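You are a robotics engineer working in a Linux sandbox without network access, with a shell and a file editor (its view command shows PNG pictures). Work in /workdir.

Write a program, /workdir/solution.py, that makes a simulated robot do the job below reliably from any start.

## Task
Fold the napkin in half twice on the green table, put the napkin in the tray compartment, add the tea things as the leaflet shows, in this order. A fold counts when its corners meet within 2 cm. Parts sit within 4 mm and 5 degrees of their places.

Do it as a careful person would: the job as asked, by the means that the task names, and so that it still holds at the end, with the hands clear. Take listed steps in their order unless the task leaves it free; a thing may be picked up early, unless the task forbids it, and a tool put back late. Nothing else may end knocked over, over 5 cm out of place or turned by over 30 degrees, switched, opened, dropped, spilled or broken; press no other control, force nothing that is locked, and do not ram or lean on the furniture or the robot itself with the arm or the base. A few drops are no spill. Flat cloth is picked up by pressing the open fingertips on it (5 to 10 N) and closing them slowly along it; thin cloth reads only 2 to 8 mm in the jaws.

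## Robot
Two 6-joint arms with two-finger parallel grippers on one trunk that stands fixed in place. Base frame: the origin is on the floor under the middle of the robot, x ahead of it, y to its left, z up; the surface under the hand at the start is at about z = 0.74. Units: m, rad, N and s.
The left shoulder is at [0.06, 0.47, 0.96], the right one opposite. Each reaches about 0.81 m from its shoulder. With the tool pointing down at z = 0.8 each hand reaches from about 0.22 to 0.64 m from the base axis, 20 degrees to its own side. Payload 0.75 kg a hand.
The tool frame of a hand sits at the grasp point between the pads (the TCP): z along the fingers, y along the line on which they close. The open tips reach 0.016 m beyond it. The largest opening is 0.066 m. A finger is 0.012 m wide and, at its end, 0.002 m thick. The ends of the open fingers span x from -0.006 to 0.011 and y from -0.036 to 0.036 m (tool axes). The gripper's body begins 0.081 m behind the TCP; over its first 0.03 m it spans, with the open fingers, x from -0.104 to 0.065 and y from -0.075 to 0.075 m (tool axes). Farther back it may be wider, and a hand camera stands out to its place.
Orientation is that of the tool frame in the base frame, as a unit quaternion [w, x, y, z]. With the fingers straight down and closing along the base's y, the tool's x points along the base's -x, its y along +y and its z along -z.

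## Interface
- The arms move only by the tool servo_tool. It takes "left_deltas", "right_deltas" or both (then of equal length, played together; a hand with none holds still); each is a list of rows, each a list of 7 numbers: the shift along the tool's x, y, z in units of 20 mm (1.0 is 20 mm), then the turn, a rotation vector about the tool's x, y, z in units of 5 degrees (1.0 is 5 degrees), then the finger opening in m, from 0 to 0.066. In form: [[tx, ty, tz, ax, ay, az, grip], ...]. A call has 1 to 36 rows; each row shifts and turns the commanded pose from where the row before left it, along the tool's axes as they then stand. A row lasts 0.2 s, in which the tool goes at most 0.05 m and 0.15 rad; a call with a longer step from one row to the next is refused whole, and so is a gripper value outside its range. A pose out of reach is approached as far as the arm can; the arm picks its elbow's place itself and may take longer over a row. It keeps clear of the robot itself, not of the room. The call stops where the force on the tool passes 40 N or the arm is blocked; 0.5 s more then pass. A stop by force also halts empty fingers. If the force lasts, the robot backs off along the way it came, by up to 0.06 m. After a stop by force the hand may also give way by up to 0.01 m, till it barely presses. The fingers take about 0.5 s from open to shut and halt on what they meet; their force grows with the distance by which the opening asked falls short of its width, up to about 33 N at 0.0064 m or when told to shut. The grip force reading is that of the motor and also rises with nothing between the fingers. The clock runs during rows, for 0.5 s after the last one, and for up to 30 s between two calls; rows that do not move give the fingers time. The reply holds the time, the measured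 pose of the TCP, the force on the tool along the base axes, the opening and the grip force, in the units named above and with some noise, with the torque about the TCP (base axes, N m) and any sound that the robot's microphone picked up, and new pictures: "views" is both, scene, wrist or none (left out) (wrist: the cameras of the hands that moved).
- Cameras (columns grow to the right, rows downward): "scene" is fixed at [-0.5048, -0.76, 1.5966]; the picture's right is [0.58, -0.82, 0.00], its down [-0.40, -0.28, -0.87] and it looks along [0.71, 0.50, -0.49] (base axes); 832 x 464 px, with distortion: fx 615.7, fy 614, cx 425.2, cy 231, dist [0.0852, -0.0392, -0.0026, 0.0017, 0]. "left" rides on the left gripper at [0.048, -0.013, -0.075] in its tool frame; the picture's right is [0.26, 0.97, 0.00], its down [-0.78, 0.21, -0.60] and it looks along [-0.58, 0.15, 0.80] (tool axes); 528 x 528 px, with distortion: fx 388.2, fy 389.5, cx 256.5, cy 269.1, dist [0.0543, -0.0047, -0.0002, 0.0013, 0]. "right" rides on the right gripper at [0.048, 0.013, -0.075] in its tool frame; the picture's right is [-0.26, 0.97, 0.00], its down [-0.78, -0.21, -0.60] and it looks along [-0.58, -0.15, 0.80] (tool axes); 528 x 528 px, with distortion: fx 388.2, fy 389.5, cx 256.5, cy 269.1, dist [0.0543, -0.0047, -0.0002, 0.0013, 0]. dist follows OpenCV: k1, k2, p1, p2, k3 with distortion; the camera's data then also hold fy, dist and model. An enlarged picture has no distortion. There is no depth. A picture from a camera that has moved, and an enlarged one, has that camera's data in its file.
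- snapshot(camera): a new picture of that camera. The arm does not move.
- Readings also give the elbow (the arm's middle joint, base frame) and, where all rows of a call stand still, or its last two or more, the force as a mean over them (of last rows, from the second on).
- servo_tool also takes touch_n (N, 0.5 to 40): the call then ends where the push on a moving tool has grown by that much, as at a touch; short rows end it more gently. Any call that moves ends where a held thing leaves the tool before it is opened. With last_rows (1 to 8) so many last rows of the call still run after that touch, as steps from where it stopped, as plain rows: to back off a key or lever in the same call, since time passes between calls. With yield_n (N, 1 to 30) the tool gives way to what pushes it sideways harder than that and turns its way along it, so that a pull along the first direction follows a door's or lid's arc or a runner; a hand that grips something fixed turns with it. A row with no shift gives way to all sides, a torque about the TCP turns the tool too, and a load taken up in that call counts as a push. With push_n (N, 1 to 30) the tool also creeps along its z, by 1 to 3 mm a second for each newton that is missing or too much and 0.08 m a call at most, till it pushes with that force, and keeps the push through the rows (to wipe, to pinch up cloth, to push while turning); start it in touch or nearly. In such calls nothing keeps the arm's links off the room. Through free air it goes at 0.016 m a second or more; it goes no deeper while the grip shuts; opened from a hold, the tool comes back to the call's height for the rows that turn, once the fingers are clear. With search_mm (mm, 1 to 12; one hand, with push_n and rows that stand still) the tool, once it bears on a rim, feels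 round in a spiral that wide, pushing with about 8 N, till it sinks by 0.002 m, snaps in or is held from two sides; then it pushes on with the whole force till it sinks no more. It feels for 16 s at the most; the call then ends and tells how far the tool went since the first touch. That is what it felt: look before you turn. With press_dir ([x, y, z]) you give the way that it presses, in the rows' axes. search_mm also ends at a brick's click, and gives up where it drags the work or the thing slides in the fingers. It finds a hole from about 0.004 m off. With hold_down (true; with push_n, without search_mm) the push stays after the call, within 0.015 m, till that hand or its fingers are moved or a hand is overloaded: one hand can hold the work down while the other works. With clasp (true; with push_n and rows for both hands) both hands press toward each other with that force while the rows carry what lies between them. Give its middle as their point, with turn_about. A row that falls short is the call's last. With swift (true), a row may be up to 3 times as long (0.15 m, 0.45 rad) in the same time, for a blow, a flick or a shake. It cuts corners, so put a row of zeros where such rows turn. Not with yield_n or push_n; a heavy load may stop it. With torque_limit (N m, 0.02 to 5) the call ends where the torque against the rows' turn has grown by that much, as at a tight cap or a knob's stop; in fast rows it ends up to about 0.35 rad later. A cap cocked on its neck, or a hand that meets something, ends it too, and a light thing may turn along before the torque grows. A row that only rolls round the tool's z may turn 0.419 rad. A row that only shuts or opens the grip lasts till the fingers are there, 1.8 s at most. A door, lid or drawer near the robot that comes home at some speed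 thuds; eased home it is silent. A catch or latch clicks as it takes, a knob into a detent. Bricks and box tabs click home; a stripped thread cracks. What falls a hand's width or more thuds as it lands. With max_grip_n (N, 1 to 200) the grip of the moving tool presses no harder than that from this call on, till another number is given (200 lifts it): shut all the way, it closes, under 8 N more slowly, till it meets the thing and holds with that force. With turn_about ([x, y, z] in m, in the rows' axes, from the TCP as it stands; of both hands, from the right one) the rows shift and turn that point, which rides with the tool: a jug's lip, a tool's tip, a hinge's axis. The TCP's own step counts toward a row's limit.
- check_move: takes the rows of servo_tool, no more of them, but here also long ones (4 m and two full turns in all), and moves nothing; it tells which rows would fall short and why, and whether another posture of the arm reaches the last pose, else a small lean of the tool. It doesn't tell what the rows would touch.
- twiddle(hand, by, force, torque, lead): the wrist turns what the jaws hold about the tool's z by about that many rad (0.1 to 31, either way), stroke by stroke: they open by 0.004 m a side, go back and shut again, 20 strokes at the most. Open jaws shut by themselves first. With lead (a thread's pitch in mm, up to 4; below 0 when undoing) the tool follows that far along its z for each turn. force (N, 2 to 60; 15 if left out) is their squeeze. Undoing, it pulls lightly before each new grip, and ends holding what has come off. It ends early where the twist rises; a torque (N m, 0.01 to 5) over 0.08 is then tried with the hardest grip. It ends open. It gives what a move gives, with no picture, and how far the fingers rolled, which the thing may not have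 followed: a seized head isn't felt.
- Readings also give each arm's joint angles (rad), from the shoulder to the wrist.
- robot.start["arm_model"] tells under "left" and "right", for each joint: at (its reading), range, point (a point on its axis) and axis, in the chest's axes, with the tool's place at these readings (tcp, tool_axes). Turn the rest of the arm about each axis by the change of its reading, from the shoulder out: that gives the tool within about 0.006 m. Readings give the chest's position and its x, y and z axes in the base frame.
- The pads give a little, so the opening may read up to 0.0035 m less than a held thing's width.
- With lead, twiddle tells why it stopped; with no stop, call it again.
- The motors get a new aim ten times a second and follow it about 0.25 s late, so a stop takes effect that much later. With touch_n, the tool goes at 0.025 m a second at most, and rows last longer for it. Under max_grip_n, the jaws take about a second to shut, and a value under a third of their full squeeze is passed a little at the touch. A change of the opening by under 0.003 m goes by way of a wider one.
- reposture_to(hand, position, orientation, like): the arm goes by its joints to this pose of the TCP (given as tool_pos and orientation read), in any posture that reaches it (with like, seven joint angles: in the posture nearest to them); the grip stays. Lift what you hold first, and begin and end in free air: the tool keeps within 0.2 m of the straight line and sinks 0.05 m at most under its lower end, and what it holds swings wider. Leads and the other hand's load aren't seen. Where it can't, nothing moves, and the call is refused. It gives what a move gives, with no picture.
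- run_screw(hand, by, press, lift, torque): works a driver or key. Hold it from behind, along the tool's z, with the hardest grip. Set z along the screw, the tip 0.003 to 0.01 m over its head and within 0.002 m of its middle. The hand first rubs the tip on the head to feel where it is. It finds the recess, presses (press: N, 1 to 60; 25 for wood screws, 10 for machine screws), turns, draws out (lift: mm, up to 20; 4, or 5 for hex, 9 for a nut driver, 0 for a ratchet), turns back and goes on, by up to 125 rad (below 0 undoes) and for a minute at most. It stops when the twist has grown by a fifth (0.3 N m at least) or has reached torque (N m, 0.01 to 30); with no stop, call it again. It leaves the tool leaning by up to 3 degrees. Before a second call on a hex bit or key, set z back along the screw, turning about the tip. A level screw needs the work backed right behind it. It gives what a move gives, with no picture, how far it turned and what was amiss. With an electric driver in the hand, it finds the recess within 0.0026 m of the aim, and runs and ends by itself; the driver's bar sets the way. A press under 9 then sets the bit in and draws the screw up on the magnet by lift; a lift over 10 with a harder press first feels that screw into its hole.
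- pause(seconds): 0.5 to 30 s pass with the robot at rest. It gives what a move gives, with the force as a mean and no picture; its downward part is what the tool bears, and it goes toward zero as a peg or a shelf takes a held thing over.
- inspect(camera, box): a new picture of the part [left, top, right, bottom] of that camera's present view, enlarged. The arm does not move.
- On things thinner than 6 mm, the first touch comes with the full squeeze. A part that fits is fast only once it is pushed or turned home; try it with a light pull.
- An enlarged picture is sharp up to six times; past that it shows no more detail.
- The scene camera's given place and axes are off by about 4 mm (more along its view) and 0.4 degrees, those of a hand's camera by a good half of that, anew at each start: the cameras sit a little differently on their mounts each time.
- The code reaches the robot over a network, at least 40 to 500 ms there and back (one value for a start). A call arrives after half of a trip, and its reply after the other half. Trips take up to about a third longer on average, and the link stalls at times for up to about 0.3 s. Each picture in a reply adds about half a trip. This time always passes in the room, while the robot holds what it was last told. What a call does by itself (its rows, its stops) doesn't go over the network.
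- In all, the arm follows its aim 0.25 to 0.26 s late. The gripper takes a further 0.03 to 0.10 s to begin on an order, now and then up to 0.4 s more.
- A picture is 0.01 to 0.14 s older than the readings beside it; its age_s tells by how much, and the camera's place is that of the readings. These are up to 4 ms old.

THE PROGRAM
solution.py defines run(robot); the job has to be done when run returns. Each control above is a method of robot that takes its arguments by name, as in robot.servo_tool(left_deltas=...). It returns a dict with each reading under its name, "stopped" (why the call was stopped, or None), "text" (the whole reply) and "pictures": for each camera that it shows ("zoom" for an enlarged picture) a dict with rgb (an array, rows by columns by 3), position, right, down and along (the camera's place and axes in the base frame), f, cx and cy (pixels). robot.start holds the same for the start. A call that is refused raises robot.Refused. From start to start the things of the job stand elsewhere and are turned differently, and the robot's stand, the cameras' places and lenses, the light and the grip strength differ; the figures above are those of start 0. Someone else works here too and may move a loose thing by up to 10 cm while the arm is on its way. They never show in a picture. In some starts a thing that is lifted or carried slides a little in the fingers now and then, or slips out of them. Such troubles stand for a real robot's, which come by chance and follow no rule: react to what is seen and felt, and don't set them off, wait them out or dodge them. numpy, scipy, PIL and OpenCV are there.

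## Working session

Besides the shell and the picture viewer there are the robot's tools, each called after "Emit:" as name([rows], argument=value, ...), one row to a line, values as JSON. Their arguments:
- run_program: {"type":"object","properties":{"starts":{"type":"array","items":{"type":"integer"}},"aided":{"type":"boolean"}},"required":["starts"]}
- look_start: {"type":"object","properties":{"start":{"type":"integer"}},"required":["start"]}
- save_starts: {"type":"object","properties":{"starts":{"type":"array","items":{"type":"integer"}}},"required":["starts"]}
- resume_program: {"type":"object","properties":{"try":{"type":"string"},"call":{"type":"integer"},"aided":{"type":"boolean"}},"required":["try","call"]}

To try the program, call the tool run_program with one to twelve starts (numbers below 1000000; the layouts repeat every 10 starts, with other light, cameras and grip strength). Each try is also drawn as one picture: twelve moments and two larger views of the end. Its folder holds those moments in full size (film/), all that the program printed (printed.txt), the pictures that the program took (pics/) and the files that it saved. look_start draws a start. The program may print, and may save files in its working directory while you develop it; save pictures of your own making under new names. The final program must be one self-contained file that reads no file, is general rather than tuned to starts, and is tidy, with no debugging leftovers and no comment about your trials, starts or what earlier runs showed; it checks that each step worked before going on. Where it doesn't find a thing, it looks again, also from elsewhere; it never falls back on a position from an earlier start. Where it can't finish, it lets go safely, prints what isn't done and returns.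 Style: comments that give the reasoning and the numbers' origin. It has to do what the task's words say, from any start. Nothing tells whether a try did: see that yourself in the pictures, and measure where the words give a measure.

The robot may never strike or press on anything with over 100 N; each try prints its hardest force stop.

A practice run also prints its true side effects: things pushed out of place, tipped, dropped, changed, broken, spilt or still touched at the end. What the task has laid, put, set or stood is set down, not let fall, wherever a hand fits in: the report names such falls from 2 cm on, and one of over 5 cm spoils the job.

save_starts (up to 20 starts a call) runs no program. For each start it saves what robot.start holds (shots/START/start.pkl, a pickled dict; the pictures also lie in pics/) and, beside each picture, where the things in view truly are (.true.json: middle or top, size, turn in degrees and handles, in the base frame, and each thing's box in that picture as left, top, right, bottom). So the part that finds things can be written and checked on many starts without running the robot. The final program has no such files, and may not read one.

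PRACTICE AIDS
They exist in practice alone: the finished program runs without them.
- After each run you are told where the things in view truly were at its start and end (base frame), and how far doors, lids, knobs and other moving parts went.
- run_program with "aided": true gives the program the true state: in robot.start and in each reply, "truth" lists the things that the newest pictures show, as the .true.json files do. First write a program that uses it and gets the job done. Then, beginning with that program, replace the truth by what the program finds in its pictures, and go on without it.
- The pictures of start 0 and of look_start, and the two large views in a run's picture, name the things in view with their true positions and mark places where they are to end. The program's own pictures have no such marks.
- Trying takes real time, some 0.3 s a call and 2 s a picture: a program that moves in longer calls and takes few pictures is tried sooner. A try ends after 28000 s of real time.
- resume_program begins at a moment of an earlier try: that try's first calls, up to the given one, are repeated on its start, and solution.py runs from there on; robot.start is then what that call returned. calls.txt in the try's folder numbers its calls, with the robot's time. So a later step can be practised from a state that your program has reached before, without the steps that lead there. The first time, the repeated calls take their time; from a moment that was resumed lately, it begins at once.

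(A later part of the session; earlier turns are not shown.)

```bash
cd /workdir/dev; cat src/c_calib.py src/d_see.py src/e_tray.py
```

```text
# ---------------------------------------------------------------- calibration
#
# The hands are read up to 6 degrees off, which is centimetres on the table. The fruit slices
# printed on the flat napkin are seen from several postures, and the arms' errors, the cameras'
# errors, the table's height and the slices' places are fitted together.

# Outline of a finger as its hand's camera sees it, measured from pictures: three lines in tool
# axes, y counted from the jaw's face. They are the outer edge, the tip and the inner edge.
FINGER_EDGES = 1e-3 * np.array([[[12.1, 11.5, -4.5], [8.05, 2.9, 15.5]],
                                [[8.05, 0.0, 15.5], [-1.6, 0.0, 15.6]],
                                [[-1.6, 0.0, 15.6], [-10.6, 2.5, -9.4]]])

# Postures for the left hand (mirrored for the right): the TCP's x and y from the napkin's
# middle, its height, then heading, lean and roll. Every joint has to vary to be told apart.
CALIBRATION_POSES = [(-0.17, 0.13, 0.25, -45, 0, 0), (-0.06, 0.14, 0.20, -50, -18, 0),
                     (0.04, 0.19, 0.17, -115, 0, 0), (-0.06, 0.15, 0.14, -60, 24, 0),
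                     (-0.18, 0.13, 0.14, -10, 0, -15), (-0.20, 0.25, 0.16, -62, 5, 12)]


def find_slices(view, middle, half):
    """Round coloured spots on a bright ground: rows of x, y, z, radius and two hue numbers."""
    grid = Grid(middle, half, 0.001)
    image, seen = view.from_above(grid)
    image = cv2.GaussianBlur(image, (0, 0), 0.8)
    # Closing with a square wider than any slice (5 cm) leaves the cloth's own colour.
    ground = cv2.morphologyEx(image, cv2.MORPH_CLOSE, np.ones((61, 61), np.uint8))
    tint = image / np.maximum(ground, 1)
    spots = ((tint.min(2) < 0.74) | ~seen).astype(np.uint8)
    spots = cv2.morphologyEx(spots, cv2.MORPH_CLOSE, grid.disc(0.005))  # across the white spokes
    found = []
    for contour in cv2.findContours(spots, cv2.RETR_LIST, cv2.CHAIN_APPROX_NONE)[0]:
        hull = cv2.convexHull(contour)
        m = cv2.moments(hull)
        radius = np.sqrt(m["m00"] / np.pi)
        if not 12 < radius < 32 or radius < 0.88 * cv2.minEnclosingCircle(hull)[1]:
            continue
        cell = np.array([m["m10"], m["m01"]]) / m["m00"]
        ring = np.array([along(a)[:2] for a in range(0, 360, 6)])
        rings = (cell + ring * np.array([0.5 * radius, 0.7 * radius, radius + 4])[:, None, None])
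        colours = cv2.remap(image, rings.astype(np.float32), None, cv2.INTER_LINEAR)
        white = np.median(colours[2], 0)
        colour = colours[:2].mean((0, 1)) / np.maximum(white, 1)
        whole = np.percentile(colours[2].min(1), 3) > 0.7 * white.min()
        if whole and white.min() > 0.65 * white.max() and colour.max() > 0.7 and np.ptp(colour) > 0.15:
            found.append(np.r_[grid.point(cell), radius * grid.step, np.diff(colour), white])
    return np.reshape(found, (-1, 9))


def finger_shift(arm, view):
    """How far the camera is off its mount, from the outline of the wide open fingers."""
    shares = np.linspace(0.15, 0.85, 8)[:, None]
    points, tangents = [], []
    for side in (1, -1):
        for a, b in (FINGER_EDGES + [0, OPEN / 2, 0]) * [1, side, 1]:
            points += list(a + shares * (b - a))
            tangents += [side * (b - a)] * len(shares)
    points, tangents = np.array(points), np.array(tangents)
    grey = np.sqrt(cv2.GaussianBlur(view.rgb.max(2), (0, 0), 0.8))
    place, axes = arm.mount(view, 0 * arm.errors)
    shift = np.zeros(3)
    for reach in (30, 12, 4):    # pixels; a millimetre is four of them
        pixels, normals = view.normals(points, tangents, (place + shift, axes))
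        line = pixels[:, None] + normals[:, None] * np.arange(-reach, reach, 0.5)[:, None]
        rise = np.gradient(view.sample(line, grey if reach > 4 else grey ** 2), axis=1)
        edges = line[np.arange(len(line)), rise.argmax(1)]
        shift = best_fit(lambda s: ((view.project(points, (place + s, axes)) - edges) * normals).sum(1),
                         shift, 0.5)
    return shift


def match_slices(views, middle, within):
    """Give the slices of all views common numbers; returns their places and the sightings."""
    known, sightings = [], []
    for view in views:
        numbers, slices = [], find_slices(view, middle, 0.3)
        for spot in slices:
            # Slices of one colour and size lie 15 cm apart, well beyond any error of the arms.
            like = [k for k, other in enumerate(known) if norm(other[:2] - spot[:2]) < within
                    and abs(other[3] - spot[3]) < 0.004 and norm(other[4:6] - spot[4:6]) < 0.17]
            if not like:
                like = [len(known)]
                known.append(spot)
            numbers.append(min(like, key=lambda k: norm(known[k][:2] - spot[:2])))
        sightings.append((view, np.array(numbers, int), slices))
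    counts = np.bincount(np.concatenate([s[1] for s in sightings]), minlength=len(known))
    often = counts >= 3
    renumber = np.cumsum(often) - 1
    return (np.reshape(known, (-1, 9))[often, :2],
            [(view, renumber[n[often[n]]], view.project(s[often[n], :3]), s[often[n], 6:])
             for view, n, s in sightings if often[n].sum() >= 3])


def fit_errors(rig, views, middle, within, shifts):
    """Fit all errors to the views. Returns the slices' middle and the worst view's misfit (px)."""
    places, sightings = match_slices(views, at_height(middle, rig.table), within)
    if any(sum(s[0].camera == name for s in sightings) < 4 for name in rig.arms):
        return middle, np.inf
    n = len(Arm.SPREAD)
    spread = np.r_[Arm.SPREAD, Arm.SPREAD, [0.005] * 3, [0.007] * 3, 0.02]
    prior = np.r_[np.zeros(2 * n + 6), 0.74]
    for k, name in enumerate(rig.arms):
        prior[k * n + 10:k * n + 13], spread[k * n + 10:k * n + 13] = shifts[name], 0.0005

    def misfits(x):
        points = np.c_[x[len(prior):].reshape(-1, 2), np.full(len(places), x[len(prior) - 1])]
        errors = {"left": x[:n], "right": x[n:2 * n], "scene": x[2 * n:2 * n + 6]}
        for view, numbers, pixels, _ in sightings:
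            e = errors[view.camera]
            if view.camera == "scene":
                pose = view.read[0] + e[:3], turn(e[3:]) @ view.read[1]
            else:
                pose = rig.arms[view.camera].camera_pose(view, e)
            yield (view.project(points[numbers], pose) - pixels).ravel()

    x = np.r_[rig.left.errors, rig.right.errors, rig.scene_errors, rig.table, places.ravel()]
    x = best_fit(lambda x: np.concatenate(list(misfits(x))), x, 2.0, 5,
                 np.r_[prior, places.ravel()], np.r_[spread, np.ones(places.size)])
    rig.left.errors, rig.right.errors, rig.scene_errors = x[:n], x[n:2 * n], x[2 * n:2 * n + 6]
    rig.table = x[len(prior) - 1]
    for view in views + [rig.scene]:
        rig.locate(view)
    rig.whites = {name: np.concatenate([s[3] for s in sightings if s[0].camera == name] + [np.zeros((0, 3))])
                  for name in ("left", "right", "scene")}
    worst = max(np.median(np.abs(m)) for m in misfits(x))
    return at_height(x[len(prior):].reshape(-1, 2).mean(0), rig.table), worst


def find_print(rig):
    """The rough middle of the flat napkin, from whichever camera shows enough of its print."""
    for heading in (-50, -20, -80):
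        rig.move({arm: [(np.array([0.29, 0.2 * SIDE[name], rig.table + 0.29]),
                         attitude(heading * SIDE[name]))] for name, arm in rig.arms.items()},
                 speed=0.2, grip=OPEN, rest=1)
        for camera in ("right", "left", "scene"):
            slices = find_slices(rig.look(camera), [0.55, 0, rig.table], 0.5)
            if len(slices) >= 8:
                near = np.linalg.norm(slices[:, :3] - np.median(slices[:, :3], 0), axis=1) < 0.25
                return (slices[near, :3].min(0) + slices[near, :3].max(0)) / 2
    raise Trouble("no flat napkin was found")


def calibrate(rig):
    """Calibrate arms and cameras on the flat napkin; returns its middle."""
    for _ in range(3):
        middle, views = find_print(rig), []
        for x, y, z, heading, lean, roll in CALIBRATION_POSES:
            goals = {}
            for name, arm in rig.arms.items():
                side = SIDE[name]
                axes = attitude(side * heading, lean) @ turn([np.radians(side * roll), 0, 0])
                position = middle + [x, side * y, z]
                for _ in range(20):
                    if arm.reaches(position, axes):
                        goals[arm] = [(position, axes)]
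                        break
                    position = position - 0.015 * along(arm.outward(position))
            rig.move(goals, speed=0.2, rest=2)
            views += [rig.look(arm.name) for arm in goals]
        rig.park()
        views.append(rig.look("scene", middle))
        shifts = {name: np.median([finger_shift(arm, v) for v in views if v.camera == name], 0)
                  for name, arm in rig.arms.items()}
        # The second round finds the slices anew, in pictures that are now laid out truly.
        for within in (0.065, 0.012):
            middle, worst = fit_errors(rig, views, middle, within, shifts)
        # A view that fits worse than this means that the napkin was moved meanwhile.
        if worst < 3.0:
            for name, whites in rig.whites.items():
                if len(whites):
                    rig.white[name] = np.median(whites / whites.mean(1)[:, None], 0).astype(np.float32)
            return middle
        for arm in rig.arms.values():
            arm.errors = 0 * arm.errors
        rig.scene_errors, rig.table = np.zeros(6), 0.74
    raise Trouble("the cameras could not be calibrated on the napkin")




# ---------------------------------------------------------------- seeing round things
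#
# A colour is told by its hue, (log red/green, log blue/green) after white balance on the
# napkin, which shade and exposure hardly change. The hues were measured in pictures.

HUES = {"grey": (0.0, 0.0), "table": (-0.19, -0.09), "pink": (0.20, 0.06), "gold": (0.13, -0.49),
        "yellow": (0.10, -0.74), "lime": (-0.32, -0.56), "green": (-0.62, -0.24), "wood": (0.27, -0.42)}

# Weights on log red, green and blue whose sum falls on the way out across an outline.
PINK, YELLOW, GREEN = (1, -2, 1), (0.5, 0.3, -0.8), (-0.8, 0.8, 0)
GOLD, STEEL, DARK, WHITE = (1, 0, -1), (1.4, -2.6, 1.2), (-0.3, -0.3, -0.3), (-2, 2.6, -0.3)


def coloured(view, names):
    """1 for the pixels whose nearest hue is one of those named, else 0."""
    if view.hues is None:
        hue = view.logs[..., ::2] - view.logs[..., 1:2]
        view.hues = np.argmin([((hue - np.float32(h)) ** 2).sum(2) for h in HUES.values()], 0)
    return np.float32([name in names.split() for name in HUES])[view.hues]


def ring(count):
    angles = 2 * np.pi * (np.arange(count) + 0.5) / count
    return np.c_[np.cos(angles), np.sin(angles), np.zeros(count)]


class Shape:
    """A round thing, in mm from the middle of its foot.

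    drums: (radius, bottom, top, tone) of the cylinders that make it up; those with a tone show
    an outline. circles: (radius, height, tone) of lines seen from above. patches: (inner and
    outer radius, height, hues) of level rings by which it is recognised."""

    def __init__(self, drums, circles, patches=()):
        self.drums = [(r / 1e3, a / 1e3, b / 1e3, tone) for r, a, b, tone in drums]
        self.circles = [(r / 1e3, z / 1e3, tone) for r, z, tone in circles]
        self.patches = [(a / 1e3, b / 1e3, z / 1e3, hues) for a, b, z, hues in patches]
        self.radius = max(x[0] for x in self.drums + self.circles)
        self.height = max([0] + [drum[2] for drum in self.drums])

    def hides(self, points, eye, margin):
        """Which points the shape, grown by the margin, hides from the eye; all in its own frame."""
        way = points[:, None] + unit(eye - points)[:, None] * np.geomspace(5e-4, 0.2, 70)[:, None]
        off_axis, z = np.hypot(way[..., 0], way[..., 1]), way[..., 2]
        hidden = np.zeros(len(points), bool)
        for radius, bottom, top, _ in self.drums:
            hidden |= ((off_axis < radius + margin) & (z > bottom - margin) & (z < top + margin)).any(1)
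        return hidden

    def outline(self, eye):
        """Points of the lines seen from the eye, a way out across the line at each, and its tone."""
        lines, around = [], ring(48)
        for radius, z, tone in self.circles:
            lines.append((radius * around + z * UP, around, tone))
        for radius, bottom, top, tone in self.drums:
            if tone is None:
                continue
            facing = around @ eye > radius  # where the wall shows, the outline is its lower edge
            lines.append((radius * around + np.where(facing, bottom, top)[:, None] * UP, around, tone))
            if facing.any():
                heights = np.arange(bottom + 0.003, top - 0.002, 0.004)[:, None]
                for side in (1, -1):
                    out = along(bearing(eye) + side * np.degrees(np.arccos(radius / norm(eye[:2]))))
                    lines.append((radius * out + heights * UP, out + 0 * heights, tone))
        points, outs, tones = (np.concatenate([line[k] + 0 * line[0] for line in lines]) for k in range(3))
        shown = ~self.hides(points, eye, -0.0004)
        return points[shown], outs[shown], tones[shown]


def leaning(x):
    """The pose that five numbers stand for: a position, and a small tilt about x and y."""
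    return x[:3], turn([x[3], x[4], 0])


def find_edges(view, pixels, normals, tones, reach):
    """Along each normal, the place within reach (px) where the tone falls most, and by how much."""
    steps = np.arange(-reach - 2, reach + 2.1, 0.5)
    line = pixels[:, None] + normals[:, None] * steps[:, None]
    tone = (view.sample(line, view.logs) * tones[:, None]).sum(2)
    clear = view.sample(line, view.clear) > 0.99
    fall = (tone[:, :-6] - tone[:, 6:] + tone[:, 2:-4] - tone[:, 4:-2]) * clear[:, :-6] * clear[:, 6:]
    # Of two falls that are both plain, the one nearer to the expected place is the likelier.
    best = 1 + (np.tanh(fall / 0.6) * (1 - 0.3 * (steps[3:-3] / reach) ** 2))[:, 1:-1].argmax(1)
    rows = np.arange(len(line))
    for _ in range(3):
        best = np.clip(best + fall[rows[:, None], best[:, None] + [-1, 0, 1]].argmax(1) - 1, 1, fall.shape[1] - 2)
    a, b, c = (fall[rows, best + k] for k in (-1, 0, 1))
    offset = steps[3 + best] + 0.5 * np.clip((c - a) / np.maximum(4 * b - 2 * a - 2 * c, 1e-6), -1, 1)
    return pixels + normals * offset[:, None], b, clear[:, len(steps) // 2 + np.arange(-4, 5)].all(1)


def fit_shape(view, shape, pose, spread, others=(), reach=0.008):
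    """Fit the outline to the picture, from a rough pose whose five numbers may vary by spread.

    others are (shape, pose) of things that may hide it. Returns the pose, the share of the
    outline that could show, and the share of that which does."""
    x = np.zeros(5)

    def posed(x):
        return pose[0] + x[:3], leaning(x)[1] @ pose[1]

    scale = view.focal[0] / norm(pose[0] + pose[1][:, 2] * shape.height - view.place)  # px per m
    for width in np.maximum(np.round(scale * reach * np.array([1, 0.5, 0.25, 0.12])), 3):
        foot, axes = posed(x)
        points, outs, tones = shape.outline((view.place - foot) @ axes)
        placed = foot + points @ axes.T
        pixels = view.project(placed)
        # A line runs round the axis or, where that is seen end on, along it.
        runs = np.cross(UP, outs) @ axes.T
        sight = unit(placed - view.place)
        edgewise = np.abs((sight * (outs @ axes.T)).sum(1)) < 1e-3
        normals = view.normals(placed, np.where(edgewise[:, None], axes[:, 2], runs))[1]
        normals *= np.sign(((view.project(placed + 1e-3 * outs @ axes.T) - pixels) * normals).sum(1))[:, None]
        edges, falls, shown = find_edges(view, pixels, normals, tones, width)
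        for other, (p, r) in others:
            shown &= ~other.hides((placed - p) @ r, (view.place - p) @ r, 0.002)
        good = shown & (falls > 0.09)
        if good.sum() < 10:
            return pose, shown.mean(), 0.0

        def misfit(x):
            foot, axes = posed(x)
            return ((view.project(foot + points[good] @ axes.T) - edges[good]) * normals[good]).sum(1)

        # Neighbouring points err alike, so each counts as if it were 3 pixels uncertain.
        x = best_fit(lambda x: misfit(x) / 3, x, 0.2, 3, np.zeros(5), spread)
    fitting = np.abs(misfit(x)) < max(1.2, 0.0005 * scale)
    view.dbg = (edges[good], fitting, points[good], outs[good], normals[good], tones[good])
    return posed(x), shown.mean(), fitting.sum() / shown.sum()


def negative(tone):
    return tuple(-np.array(tone))


SHAPES = {
    "beaker": Shape([(30, 1, 90, PINK)], [(26.5, 90, negative(PINK))]),
    "strainer": Shape([(29, 50, 66, STEEL), (22, 1, 50, STEEL)], [(24.5, 66, DARK)]),
    "panda lid": Shape([(30, 5, 7, PINK), (12, 16, 39, None)], []),
    "caddy": Shape([(25.5, 48, 63, GOLD), (25, 0, 48, GREEN)], []),
    "sugar pot": Shape([(24, 1, 52, YELLOW)], [(20.5, 52, negative(YELLOW))]),
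    "sugar lid": Shape([(24, 5, 7, YELLOW), (9, 22, 27, GREEN), (5, 7, 22, None)], []),
}


# ---------------------------------------------------------------- the tray

TRAY_SIZE = np.array([0.34, 0.25])
TRAY_RIM, TRAY_FLOOR = 0.024, 0.006      # heights above the table
# Places from the tray's middle, x toward the recesses, measured in pictures from above.
COMPARTMENT, COMPARTMENT_SIDE = (-0.048, 0.0), 0.23
RECESSES = {"left": (0.118, 0.085), "middle": (0.118, 0.0), "right": (0.118, -0.08)}


class Tray:
    """The tray's middle on the table, its heading, and the view that showed it there."""

    def __init__(self, middle, heading, view):
        self.middle, self.heading, self.view = middle, heading, view

    def point(self, place, height=0.0):
        return self.middle + place[0] * along(self.heading) + place[1] * along(self.heading + 90) + height * UP

    def place(self, points):
        return (points - self.middle) @ np.array([along(self.heading), along(self.heading + 90)]).T

    def distance(self, points):
        """How far points lie outside the tray, seen from above; below 0 inside."""
        return (np.abs(self.place(points)) - TRAY_SIZE / 2).max(-1)


def largest_patch(mask):
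    """The outline of the largest connected patch, as cells; None if there is none to speak of."""
    contours = cv2.findContours(mask.astype(np.uint8), cv2.RETR_EXTERNAL, cv2.CHAIN_APPROX_NONE)[0]
    return max((c[:, 0] for c in contours if cv2.contourArea(c) > 500), key=cv2.contourArea, default=None)


def find_tray(rig):
    """Look for the tray with the right hand, from elsewhere each time it isn't seen whole."""
    arm = rig.right
    sweep = [at_height(arm.shoulder + 0.43 * along(angle), rig.table) for angle in (20, 0, 45, -20)]
    around = sweep.pop(0)
    for heading in (10, -15, 35, 10, -15, 35):
        rig.go({arm: [arm.stretched(around - 0.12 * along(heading) + 0.265 * UP, attitude(heading, -10))]},
               speed=0.2, grip=OPEN, rest=2)
        view = rig.look(arm.name)
        grid = Grid(around + TRAY_RIM * UP, 0.4, 0.002)
        pixels = view.project(grid.points())
        patch = largest_patch(view.sample(pixels, coloured(view, "wood")) > 0.5)
        if patch is None:
            around = sweep.pop(0) if sweep else around
            continue
        cell, size, angle = cv2.minAreaRect(patch)
        around = at_height(grid.point(cell), rig.table)
        if np.abs(np.sort(size)[::-1] * grid.step - TRAY_SIZE).max() < 0.02:
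            # The recesses lie in shade, which tells the tray's two ends apart.
            def shade(tray):
                rims = np.array([tray.point(place, TRAY_RIM) for place in RECESSES.values()])[:, None]
                inner, outer = (view.sample(view.project(rims + r * ring(24)), view.logs) for r in (0.021, 0.038))
                return np.median(outer - inner)
            heading = angle + 90 * (size[0] < size[1])
            return max((Tray(around, wrap(heading + back), view) for back in (0, 180)), key=shade)
    raise Trouble("the tray was not found")
```

```bash
cd /workdir/dev; for f in dbg.py hooks.py var.sh mk.sh logs.sh last.sh e18b.py e21b.py e25b.py stages.py corners.py off.py; do echo "#### $f"; cat $f; done; ls /workdir/runs | tail -30; df -h /workdir | tail -1
```

```text
#### dbg.py

# ======== development harness (not part of the final program)
import pickle as _pk, base64 as _b64, zlib as _zl, time as _tm, traceback as _tb, sys as _sys
np.set_printoptions(precision=4, suppress=True, linewidth=200)
class Rec:
    def __init__(s, robot):
        s._r = robot; s.start = robot.start; s.Refused = robot.Refused; s.n = 0; s.truth = {}; s.clock = 0
        s._old = []
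        if globals().get('REPLAY'):
            with open('/workdir/runs/%s/calls.pkl' % REPLAY[0], 'rb') as f: s._old = [_pk.load(f) for _ in range(REPLAY[1] + 1)]
            s.start = s._undump(0)
        s._f = open('calls.pkl', 'wb'); s._dump(('start', {}, dict(s.start))); s._see(s.start)
    def _undump(s, n):
        r = dict(s._old[n][2]); r['pictures'] = {k: {**p, 'rgb': cv2.imdecode(p['rgb'], 1)} for k, p in r['pictures'].items()}; return r
    def live(s): return s.n + 1 >= len(s._old)
    def _dump(s, x):
        n, kw, r = x; r = dict(r)
        r['pictures'] = {k: {**p, 'rgb': cv2.imencode('.png', p['rgb'])[1]} for k, p in (r.get('pictures') or {}).items()}
        _pk.dump((n, kw, r), s._f); s._f.flush()
    def _see(s, r):
        for t in r.get('truth') or []: s.truth[t['name']] = t
        s.clock = r.get('clock', s.clock)
    def __getattr__(s, name):
        def f(**kw):
            if s.live(): r = getattr(s._r, name)(**kw)
            else:
                o = s._old[s.n + 1]; r = s._undump(s.n + 1)
                assert o[0] == name and all(np.shape(o[1].get(k)) == np.shape(v) and np.allclose(o[1][k], v, atol=2e-3) for k, v in kw.items() if 'deltas' in k), 'replay differs at %d' % (s.n + 1)
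            s.n += 1; s._dump((name, kw, r)); s._see(r); s.last = r
            if r.get('stopped'): LOG('STOPPED', r['stopped'])
            for l in r['text'].split('\n'):
                if 'sound' in l or 'heard' in l: LOG('SOUND', l)
            return r
        return f
REC = None; _lf = None
def LOG(*a):
    global _lf
    _lf = _lf or open('log.txt', 'w')
    print('[%d %.0fs]' % (REC.n, REC.clock), *a, file=_lf); _lf.flush()
def NOTE(*a):
    a=[round(float(x),4) if isinstance(x,(float,np.floating)) else x for x in a]
    (LOG if REC else print)(*a)
def _plain(o, skip): return {k: v for k, v in o.__dict__.items() if k not in skip}
def CKPT(name, rig, **extra):
    d = dict(rig=_plain(rig, ('robot', 'left', 'right', 'arms', 'scene', 'go')), left=rig.left.__dict__, right=rig.right.__dict__, extra=extra,
             scene={**_plain(rig.scene, ('rgb', 'clear', 'logs', 'hues')), 'shape': rig.scene.rgb.shape}, n=REC.n, truth=REC.truth)
    open('ckpt_%s.txt' % name, 'w').write(_b64.b64encode(_zl.compress(_pk.dumps(d))).decode()); LOG('CKPT', name)
def RESTORE(text):
    d = _pk.loads(_zl.decompress(_b64.b64decode(text)))
    while REC.n < d['n']: REC.n += 1; REC._dump(('pad', {}, {}))
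    REC.truth = {**d.get('truth', {}), **({} if REC._old else REC.truth)}
    rig = Rig.__new__(Rig); rig.__dict__.update(d['rig']); rig.robot = REC; rig.arms = {}
    for h in SIDE:
        a = Arm.__new__(Arm); a.__dict__.update(d[h]); setattr(rig, h, a); rig.arms[h] = a
    rig.scene = View.__new__(View); rig.scene.__dict__.update(d['scene']); rig.scene.rgb = np.zeros(d['scene']['shape'], np.float32)
    return rig, d['extra']
_look = Rig.look
def _look2(self, *a, **k):
    v = _look(self, *a, **k); v.n = REC.n
    d = _plain(v, ('rgb', 'clear', 'logs', 'hues')); d.update(white=self.white.get(v.camera), table=self.table, truth=dict(REC.truth), caller=[f.name for f in _tb.extract_stack()[-5:-1]],
        arms={h: dict(x.__dict__) for h, x in self.arms.items()})
    with open('views.pkl', 'ab') as f: _pk.dump(d, f)
    return v
Rig.look = _look2
_settle = Arm.settle
def _settle2(a):
    miss = a.chain(a.joints)[0] - a.chain(a.goal)[0] if hasattr(a, 'goal') else np.zeros(3)
    _settle(a)
    if REC:
        with open('settle.pkl', 'ab') as f: _pk.dump((REC.n, a.name, a.joints, a.aim, a.ahead, a.bias, a.chain(a.joints)[2][2], miss), f)
Arm.settle = _settle2
def SAVE(name, img): cv2.imwrite(name + '.png', np.clip(img, 0, 255).astype(np.uint8)[..., ::-1])
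def run(robot):
    global REC
    REC = Rec(robot); t0 = _tm.time()
    try: main(REC)
    except Exception: LOG(_tb.format_exc()); print(_tb.format_exc()[-150:])
    LOG('real time', _tm.time() - t0, 'cpu', _tm.process_time())
#### hooks.py
def CORN(tag=''):
    t=REC.truth.get('napkin')
    if t:
        C=np.array(t['own_corners']); LOG(tag,'TRUE',C.mean(0),'top',t['top_z'],'d01,02,03,12,13,23',(1000*np.linalg.norm(C[:,None]-C,axis=2)[np.triu_indices(4,1)]).round(),((C-C.mean(0))[:,:2]*1e3).round().astype(int).tolist())
def TOPS(views,c,tag,half=0.2):
    g=Grid(c,half,half/300); L=[v.from_above(g) for v in views]; im=L[-1][0].copy(); im[~L[-1][1]]=L[0][0][~L[-1][1]]
    SAVE('s%03d_%s'%(REC.n,tag),np.rot90(im,1)[:,::-1])
_fc=find_cloth
def find_cloth(rig,around):
    c=_fc(rig,around); CORN(); 
    if c.folds()!=0: TOPS(c.views,c.middle,'cloth',0.12 if c.folds()==2 else 0.2)
    CKPT('n%d'%REC.n,rig,middle=c.middle); return c
_ft=find_tray
def find_tray(rig,*a):
    t=_ft(rig,*a); CORN('tray'); TOPS([t.view],t.middle,'tray'); CKPT('n%d'%REC.n,rig,tray=(t.middle,t.heading)); return t
def WATCH(rig,tag,c,hands=('left',),scene=True):
    if scene: SAVE('s%03d_%s'%(REC.n,tag),rig.look('scene',np.array(c)+UP*0.04,0.17).rgb)
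    for h in hands: SAVE('s%03d_%s'%(REC.n,tag+h[0]),rig.look(h).rgb)
    C=np.array(REC.truth['napkin']['own_corners']); T=np.array([a.pose()[0]+a.pose()[1]@TOE for a in (rig.left,rig.right)])
    LOG(tag,'tips',((T-[0,0,.74])*1e3).round().astype(int).tolist(),'C',((C-[0,0,.74])*1e3).round().astype(int).tolist())
#### var.sh
#!/bin/bash
# var.sh body.py "PAR dict" [ckpt] ["'run',call"]
cd /workdir; (cat dev/hooks.py $1; echo "PAR=$2"; [ -n "$4" ] && echo "REPLAY=($4)") > /tmp/exp.py; dev/mk.sh /tmp/exp.py $3
#### mk.sh
#!/bin/bash
# usage: mk.sh experiment.py [checkpoint file]
cd /workdir; cat dev/src/*.py > dev/lib.py; cat dev/lib.py dev/dbg.py $1 > solution.py
[ -n "$2" ] && echo "STATE='$(cat $2)'" >> solution.py
python3 -m py_compile solution.py
#### logs.sh
#!/bin/bash
# logs.sh [grep pattern] : logs of the latest run_program call; montage of its s*.png
rm -f /tmp/a.png; cd /workdir; n=$(ls -d runs/* | tail -1 | cut -d_ -f1)
for d in ${n}_*; do echo "== $d"; grep -E "${1:-.}" $d/log.txt | grep -v '^  \|^Trace\|CKPT' | cut -c1-190 | sed 's/\b0\.\([0-9]\)/.\1/g; s/, /,/g; s/  */ /g'; done
python3 dev/mont.py ${2:-6} ${3:-300} $(ls ${n}_*/s[0-9]*${4}*.png) 2>/dev/null; true
#### last.sh
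#!/bin/bash
cd /workdir; d=$(ls -d runs/* | tail -1); echo $d; cut -c1-200 $d/log.txt | grep -v '^  \|^Trace' | sed 's/\b0\.\([0-9]\)/.\1/g; s/, /,/g; s/ {}//'; python3 dev/mont.py ${1:-4} ${2:-420} $(ls $d/[sh][0-9]*.png | awk -F/ '{print substr($NF,2), $0}' | sort -n | cut -d' ' -f2); true
#### e18b.py
def main(robot):
    rig=Rig(robot); m=calibrate(rig)
    c=fold_napkin(rig,m); stow_napkin(rig,c)
#### e21b.py
def main(robot):
    P=dict(a=.025,b=.008,k=1.0,dx=-.01,f=8,r0=0,roll=35,h=.025,full=0); P.update(PAR)
    rig,ex=RESTORE(STATE); arm=rig.right
    cloth=outline_cloth([rig.look(n) for n in rig.arms],ex['middle']); LOG(P,cloth.middle,cloth.heading,cloth.depth,cloth.width)
    edge=cloth.middle-(cloth.width/2)*cloth.left+P['dx']*cloth.ahead; w=P['a']+P['b']
    ridge=edge+(P['a']-w/2)*cloth.left; meet=edge+(P['k']*w-P['b'])*cloth.left-(P['k']-.5)*0.006*cloth.left
    def held(point,roll): return arm.stretched(point,turn(cloth.ahead*np.radians(roll))@attitude(cloth.heading),TOE,cloth.ahead)
    r0=P['r0']
    rig.go({arm:[held(ridge+0.06*UP,r0),held(ridge+0.015*UP,r0)]},grip=w,rest=1)
    rig.trim({arm:held(ridge+0.011*UP,r0)},0.001,2)
    rig.move({arm:[held(ridge+0.002*UP,r0)]},speed=0.03,free=False)
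    rig.press([arm],P['f']); SAVE('s%03d_a'%REC.n,rig.look('right').rgb); y0=arm.pose()[0]
    n=max(2,int(w/0.0075)); rows=[]
    for i in range(1,n+1): rows.append((arm.command_for(*held(ridge+(meet-ridge)*min(1,(i+1)/n)+0.002*UP,r0)),w*(1-i/n)))
    rig.play({arm:rows+rows[-1:]}); LOG('moved',arm.pose()[0]-y0,arm.width); SAVE('s%03d_b'%REC.n,rig.look('right').rgb)
    rig.press([arm],0,rest=2); ridge=meet; way=-cloth.left; r=P['roll']
    rig.go({arm:[held(ridge+0.02*way+P['h']*UP,r),held(ridge+0.09*way+0.04*UP,r)]},speed=0.07); SAVE('s%03d_w'%REC.n,rig.look('scene',ridge+0.03*way,0.11).rgb); LOG('w',arm.width)
    if P['full']:
        end=ridge+0.3*way+0.006*UP
        rig.go({arm:[held(end-0.02*way+0.033*UP,r),held(end+0.008*UP,r)]},speed=0.07,rest=1); rig.fingers([arm],0.016,rows=2)
        rig.go({arm:[held(end+0.03*way+0.04*UP,r),held(end+0.03*way+0.12*UP,0)]},speed=0.1); find_tray(rig)
#### e25b.py
def main(robot):
    rig,ex=RESTORE(STATE); arm=rig.right
    P=dict(f=4,inset=.004,stop=.005,over=.004); P.update(PAR)
    cloth=outline_cloth([rig.look(n) for n in rig.arms],ex['middle']); rig.park(rig.right); arm=rig.left
    TC=lambda:np.array(REC.truth['napkin']['own_corners'])
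    d=unit(cloth.ahead+cloth.left)
    for k in range(3):
        C=TC(); T=at_height(C[3],rig.table); head=cloth.heading-45; ax=attitude(head,max(12,arm.least_lean([T+0.06*UP],head)))
        rig.go({arm:[on_toe(T+0.05*UP-0.04*along(head),ax)]},grip=OPEN,rest=2); v=rig.look(arm.name); TOPS([v],T,'c',0.06); CORN()
        C=TC(); j=np.argmax(np.linalg.norm(C-C[3],axis=1)); c=at_height(C[j],rig.table)
        g=Grid(T,0.08,0.0005); px=v.project(g.points()); m=v.sample(px,coloured(v,'grey')*v.clear*(v.rgb[...,1]>80))>0.5
        pts=g.points()[m]; pts=pts[np.linalg.norm(pts-c,axis=1)<0.012]; s=pts[np.argmax(pts@d)]; LOG('corner',j,'gauge',s-c); T=T+s-c; c=s
        if k==2 or norm(c-T)<0.011: break
        a=c-P['inset']*d*1.41; way=unit(T-c)*(norm(T-c)-P['stop']+P['over'])
        rig.go({arm:[on_toe(a+0.012*UP,ax)]},grip=0,rest=1); rig.trim({arm:on_toe(a+0.008*UP,ax)})
        rig.move({arm:[on_toe(a,ax)]},speed=0.03,free=False); rig.press([arm],P['f']); p0=arm.pose()[0]; SAVE('s%03d_a'%REC.n,rig.look(arm.name).rgb)
        rig.move({arm:[on_toe(a+way,ax)]},speed=0.02,free=False,rest=1); LOG('went',arm.pose()[0]-p0,way); SAVE('s%03d_b'%REC.n,rig.look(arm.name).rgb); CORN()
        rig.press([arm],0); rig.go({arm:[on_toe(a+way+0.03*UP,ax)]},speed=0.05)
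#### stages.py
exec(open('/workdir/dev/off.py').read())
import re
f=lambda v:','.join('%3d'%round(x) for x in v[:2])
for pre in sys.argv[1:]:
 for d in sorted(glob.glob('/workdir/runs/%s*'%pre)):
  calls=stream(d+'/calls.pkl'); L=open(d+'/log.txt').read()
  def C(n):
    while True:
      t=[t for t in calls[n][2].get('truth') or [] if t['name']=='napkin']
      if t: return (np.array(t[0]['own_corners'])-[0,0,.74])*1e3
      n-=1
  N=lambda k:[int(x) for x in re.findall(r'\[(\d+) \d+s\] '+k,L)]
  cl,pi,up,st=N('cloth'),N('pinch'),N('up'),N('stowed')
  W=lambda n:'%.1f,%.1f'%tuple(1e3*calls[n][2][h+'_grip_width'] for h in SIDE)
  o=d[14:17]+d[23:]
  try:
    c=C(cl[1]); o+=' F1 %s |%s'%(f(c[3]-c[0]),f(c[2]-c[1]))
    p=[n for n in pi if n<up[1]][-1]; g=C(p)-c; o+=' gath '+' '.join('%d'%abs(g[k,1]) for k in (3,0,1,2))+' w %s up %s'%(W(p),W(up[1]))
    for n in [cl[2]]+st[-1:]:
      c=C(n); o+=' || %s |%s |%s =%2d'%(f(c[3]-c[0]),f(c[2]-c[1]),f((c[0]+c[3]-c[1]-c[2])/2),np.linalg.norm(c[:,None]-c,axis=2).max())
  except IndexError: pass
  print(o)
#### corners.py
exec(open('/workdir/dev/off.py').read())
# corners.py run-prefix [from fraction]: corner offsets whenever the napkin changed
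for d in sorted(glob.glob('/workdir/runs/%s*'%sys.argv[1])):
  print(d[14:]); last=None
  for n,c in enumerate(stream(d+'/calls.pkl')):
    t=[t for t in c[2].get('truth') or [] if t['name']=='napkin']
    if not t: continue
    C=(np.array(t[0]['own_corners'])-[0,0,.74])*1e3
    if last is not None and abs(C-last).max()>2.5 and n>=int(sys.argv[2]):
        f=lambda v:','.join('%d'%round(x) for x in v); D=np.linalg.norm(C[:,None]-C,axis=2).max()
        print(' ',n,'m',f(C.mean(0)),'| 3-0',f(C[3]-C[0]),'| 2-1',f(C[2]-C[1]),'| L-R',f((C[0]+C[3]-C[1]-C[2])/2),'| max %d'%D if D<100 else '')
    if last is None or abs(C-last).max()>2.5: last=C
#### off.py
"""offline helpers: load a run"""
import pickle, glob, sys, os, json
sys.path.insert(0,'/workdir/dev')
for _f in sorted(glob.glob('/workdir/dev/src/*.py')): exec(compile(open(_f).read(),_f,'exec'))
_lk=Rig.look
exec(open('/workdir/dev/dbg.py').read()); Rig.look=_lk
from mont import mont
def stream(p):
    out=[]
    with open(p,'rb') as f:
        while True:
            try: out.append(pickle.load(f))
            except Exception: return out
def load_views(run, want=None):
    calls=stream(run+'/calls.pkl'); out=[]
    for d in stream(run+'/views.pkl'):
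        if want and not want(d): continue
        v=View.__new__(View); v.__dict__.update(d)
        p=list(calls[d['n']][2]['pictures'].values())[0]
        v.rgb=cv2.imdecode(p['rgb'],1).astype(np.float32)/(1 if d['white'] is None else d['white']); v.clear=np.ones(v.rgb.shape[:2],np.float32)
        v.balance(1.0); rig=rig_of(v)
        for a in rig.arms.values(): a.elbow=np.array(calls[d['n']][2].get(a.name+'_elbow',getattr(a,'elbow',a.shoulder+UP*0.3)))
        rig.mask_robot(v); out.append(v)
    return out
def rig_of(v):
    rig=Rig.__new__(Rig); rig.arms={}; rig.table=v.table
    for h in SIDE:
        a=Arm.__new__(Arm); a.__dict__.update(v.arms[h]); setattr(rig,h,a); rig.arms[h]=a
    return rig
029_start11
030_start11
031_start11
032_start11
033_start11
034_start11
035_start20
035_start24
035_start25
035_start27
035_start28
035_start29
036_start27
037_start27
038_start27
039_start27
040_start27
041_start10
041_start20
041_start21
041_start22
041_start23
041_start26
041_start27
041_start29
042_start27
043_start27
044_start27
045_start10
046_start10
/dev/vda        252G  3.2G   78G   4% /
```

```bash
cd /workdir; ls runs/035_start20 | head -50; ls -la dev; ls -a /workdir; (git --version) 2>&1
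```

```text
calls.pkl
calls.txt
ckpt_n25.txt
ckpt_n44.txt
ckpt_n65.txt
ckpt_n68.txt
ckpt_n83.txt
film
film.png
log.txt
pics
printed.txt
s044_cloth.png
s065_cloth.png
s068_tray.png
s083_tray.png
settle.pkl
solution.py
views.pkl
total 288
drwxr-xr-x 3 agent agent  4096 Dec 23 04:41 .
drwxr-xr-x 8 agent agent  4096 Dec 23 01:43 ..
-rw-r--r-- 1 agent agent   640 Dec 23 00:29 M.npy
-rw-r--r-- 1 agent agent  1371 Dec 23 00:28 cal.py
-rw-r--r-- 1 agent agent  2165 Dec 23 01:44 cl.py
-rw-r--r-- 1 agent agent   773 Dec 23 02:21 corners.py
-rw-r--r-- 1 agent agent  4332 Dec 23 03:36 dbg.py
-rw-r--r-- 1 agent agent  1113 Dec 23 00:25 e1.py
-rw-r--r-- 1 agent agent  1516 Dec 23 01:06 e10b.py
-rw-r--r-- 1 agent agent  2198 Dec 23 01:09 e11b.py
-rw-r--r-- 1 agent agent  1152 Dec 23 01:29 e12b.py
-rw-r--r-- 1 agent agent   653 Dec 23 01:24 e13b.py
-rw-r--r-- 1 agent agent  1088 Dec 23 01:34 e14b.py
-rw-r--r-- 1 agent agent   499 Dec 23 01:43 e15b.py
-rw-r--r-- 1 agent agent  2021 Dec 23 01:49 e16b.py
-rw-r--r-- 1 agent agent  1299 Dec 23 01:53 e17b.py
-rw-r--r-- 1 agent agent    99 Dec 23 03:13 e18b.py
-rw-r--r-- 1 agent agent   400 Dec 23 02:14 e19b.py
-rw-r--r-- 1 agent agent  1213 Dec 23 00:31 e2.py
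-rw-r--r-- 1 agent agent   991 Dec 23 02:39 e20b.py
-rw-r--r-- 1 agent agent  1721 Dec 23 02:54 e21b.py
-rw-r--r-- 1 agent agent   860 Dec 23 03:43 e22b.py
-rw-r--r-- 1 agent agent   911 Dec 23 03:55 e23b.py
-rw-r--r-- 1 agent agent  1115 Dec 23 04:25 e24b.py
-rw-r--r-- 1 agent agent  1556 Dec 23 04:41 e25b.py
-rw-r--r-- 1 agent agent  1085 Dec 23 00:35 e3.py
-rw-r--r-- 1 agent agent   780 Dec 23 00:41 e4.py
-rw-r--r-- 1 agent agent   174 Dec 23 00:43 e5.py
-rw-r--r-- 1 agent agent  2225 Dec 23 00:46 e6.py
-rw-r--r-- 1 agent agent  2564 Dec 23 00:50 e7.py
-rw-r--r-- 1 agent agent  2011 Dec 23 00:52 e8.py
-rw-r--r-- 1 agent agent  1687 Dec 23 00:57 e9b.py
-rw-r--r-- 1 agent agent  1863 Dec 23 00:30 fit.py
-rw-r--r-- 1 agent agent  1317 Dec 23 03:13 hooks.py
-rwxr-xr-x 1 agent agent   293 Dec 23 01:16 last.sh
-rw-r--r-- 1 agent agent 60054 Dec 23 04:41 lib.py
-rw-r--r-- 1 agent agent  2541 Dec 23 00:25 lib0.py
-rwxr-xr-x 1 agent agent   422 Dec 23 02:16 logs.sh
-rwxr-xr-x 1 agent agent   235 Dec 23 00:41 mk.sh
-rw-r--r-- 1 agent agent   688 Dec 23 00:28 mont.py
-rw-r--r-- 1 agent agent  1275 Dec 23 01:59 off.py
drwxr-xr-x 2 agent agent  4096 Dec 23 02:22 src
-rw-r--r-- 1 agent agent  1046 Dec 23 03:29 stages.py
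-rw-r--r-- 1 agent agent 44877 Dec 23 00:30 tp.pkl
-rw-r--r-- 1 agent agent  4177 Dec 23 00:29 truepose.py
-rwxr-xr-x 1 agent agent   187 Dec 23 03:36 var.sh
.
..
__pycache__
dev
pics
runs
shots
solution.py
start0
bash: line 152: git: command not found
```

```bash
cd /workdir; diff <(sed -n '/^def on_toe/,/^def stow_napkin/p' runs/035_start20/solution.py) <(sed -n '/^def on_toe/,/^def stow_napkin/p' dev/src/f_napkin.py)
```

```text
5c5
< def pinch(rig, holds, layers, sweep=np.zeros(3)):
---
> def pinch(rig, holds, force, sweep=None):
8c8
<     The hands shift by sweep while their jaws close."""
---
>     The hands shift by sweep, if given, while their jaws close."""
13a14
>     NOTE("lag", [round((arm.pose()[0] - pose[0])[2], 4) for arm, pose in shifted(0).items()])
15,25c16,20
<     for force in (8, 11):
<         for _ in range(5):
<             rig.press(holds, force)
<             rows = max(1, int(max(arm.width for arm in holds) / (0.0075 if sweep.any() else 0.0109)))
<             # The robot may take the sliding cloth for a thing that is lost, and stop.
<             if not rig.fingers(holds, 0, rows, int(sweep.any()), shifted(sweep) if sweep.any() else None):
<                 break
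<         NOTE("pinch", [(arm.width, arm.squeeze) for arm in holds])
<         # A doubled layer reads 1.5 to 1.9 mm in the jaws, two of them 2 to 2.6 mm.
<         held = min(arm.width for arm in holds) > (0.0008, 0.00185)[layers - 1]
<         if held or sweep.any():
---
>     for _ in range(5):
>         rig.press(holds, force)
>         rows = max(1, round(max(arm.width for arm in holds) / (0.011 if sweep is None else 0.009)))
>         # The robot may take the sliding cloth for a thing that is lost, or friction for a blow.
>         if not rig.fingers(holds, 0.0065, rows, 0, None if sweep is None else shifted(sweep)):
27,29c22,32
<         rig.fingers(holds, opening, rows=4)  # still pressing, which spreads the cloth again
<     rig.press(holds, 0, rest=2)
<     return held
---
>         force *= 0.8
>     # Jaws that shut while they rub on the table stall at a few newtons, and the cloth slides.
>     rig.press(holds, 0)
>     rig.fingers(holds, 0, rest=1)
>     NOTE("pinch", [(arm.width, arm.squeeze) for arm in holds])
>     if min(arm.width for arm in holds) > 0.0008:  # a doubled layer reads 1.5 mm or more
>         return True
>     rig.press(holds, force)
>     rig.fingers(holds, opening, rows=4)  # pressing, which spreads the cloth again
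>     rig.press(holds, 0)
>     return False
60c63
<     if not pinch(rig, holds, cloth.folds() + 1):
---
>     if not pinch(rig, holds, 8):
80a84
>         point += 0.001 * along(heading + 90)  # the crease forms about so far off the jaws' middle
130c134
<     rig.go({arm: [held(edge + 0.01 * cloth.left + 0.06 * UP, 6)]}, grip=OPEN, rest=2)
---
>     rig.go({arm: [held(edge + 0.01 * cloth.left + 0.06 * UP, 4)]}, grip=OPEN, rest=2)
140,142c144,146
<     grip, sweep = edge + (insets[0] + 0.001 * bare.sum() + 0.0085) * cloth.left, 0.0175 * cloth.left
<     rig.go({arm: [held(grip + 0.014 * UP, 6)]}, speed=0.1, grip=0.035, rest=1)
<     if pinch(rig, {arm: (grip, held(grip, 6)[1])}, 1, sweep):
---
>     grip, sweep = edge + (insets[0] + 0.001 * bare.sum() + 0.0085) * cloth.left, 0.016 * cloth.left
>     rig.go({arm: [held(grip + 0.014 * UP, 4)]}, speed=0.1, grip=0.035, rest=1)
>     if pinch(rig, {arm: (grip, held(grip, 4)[1])}, 7, sweep):
144c148
<         end = tray.point(COMPARTMENT, TRAY_FLOOR) + at_height(grip - cloth.middle, 0) - 0.008 * cloth.ahead
---
>         end = tray.point(COMPARTMENT, TRAY_FLOOR) + at_height(grip - cloth.middle, 0) - 0.006 * (cloth.ahead + cloth.left)
155d158
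<         rig.fingers([arm], 0.016, rows=2)
```

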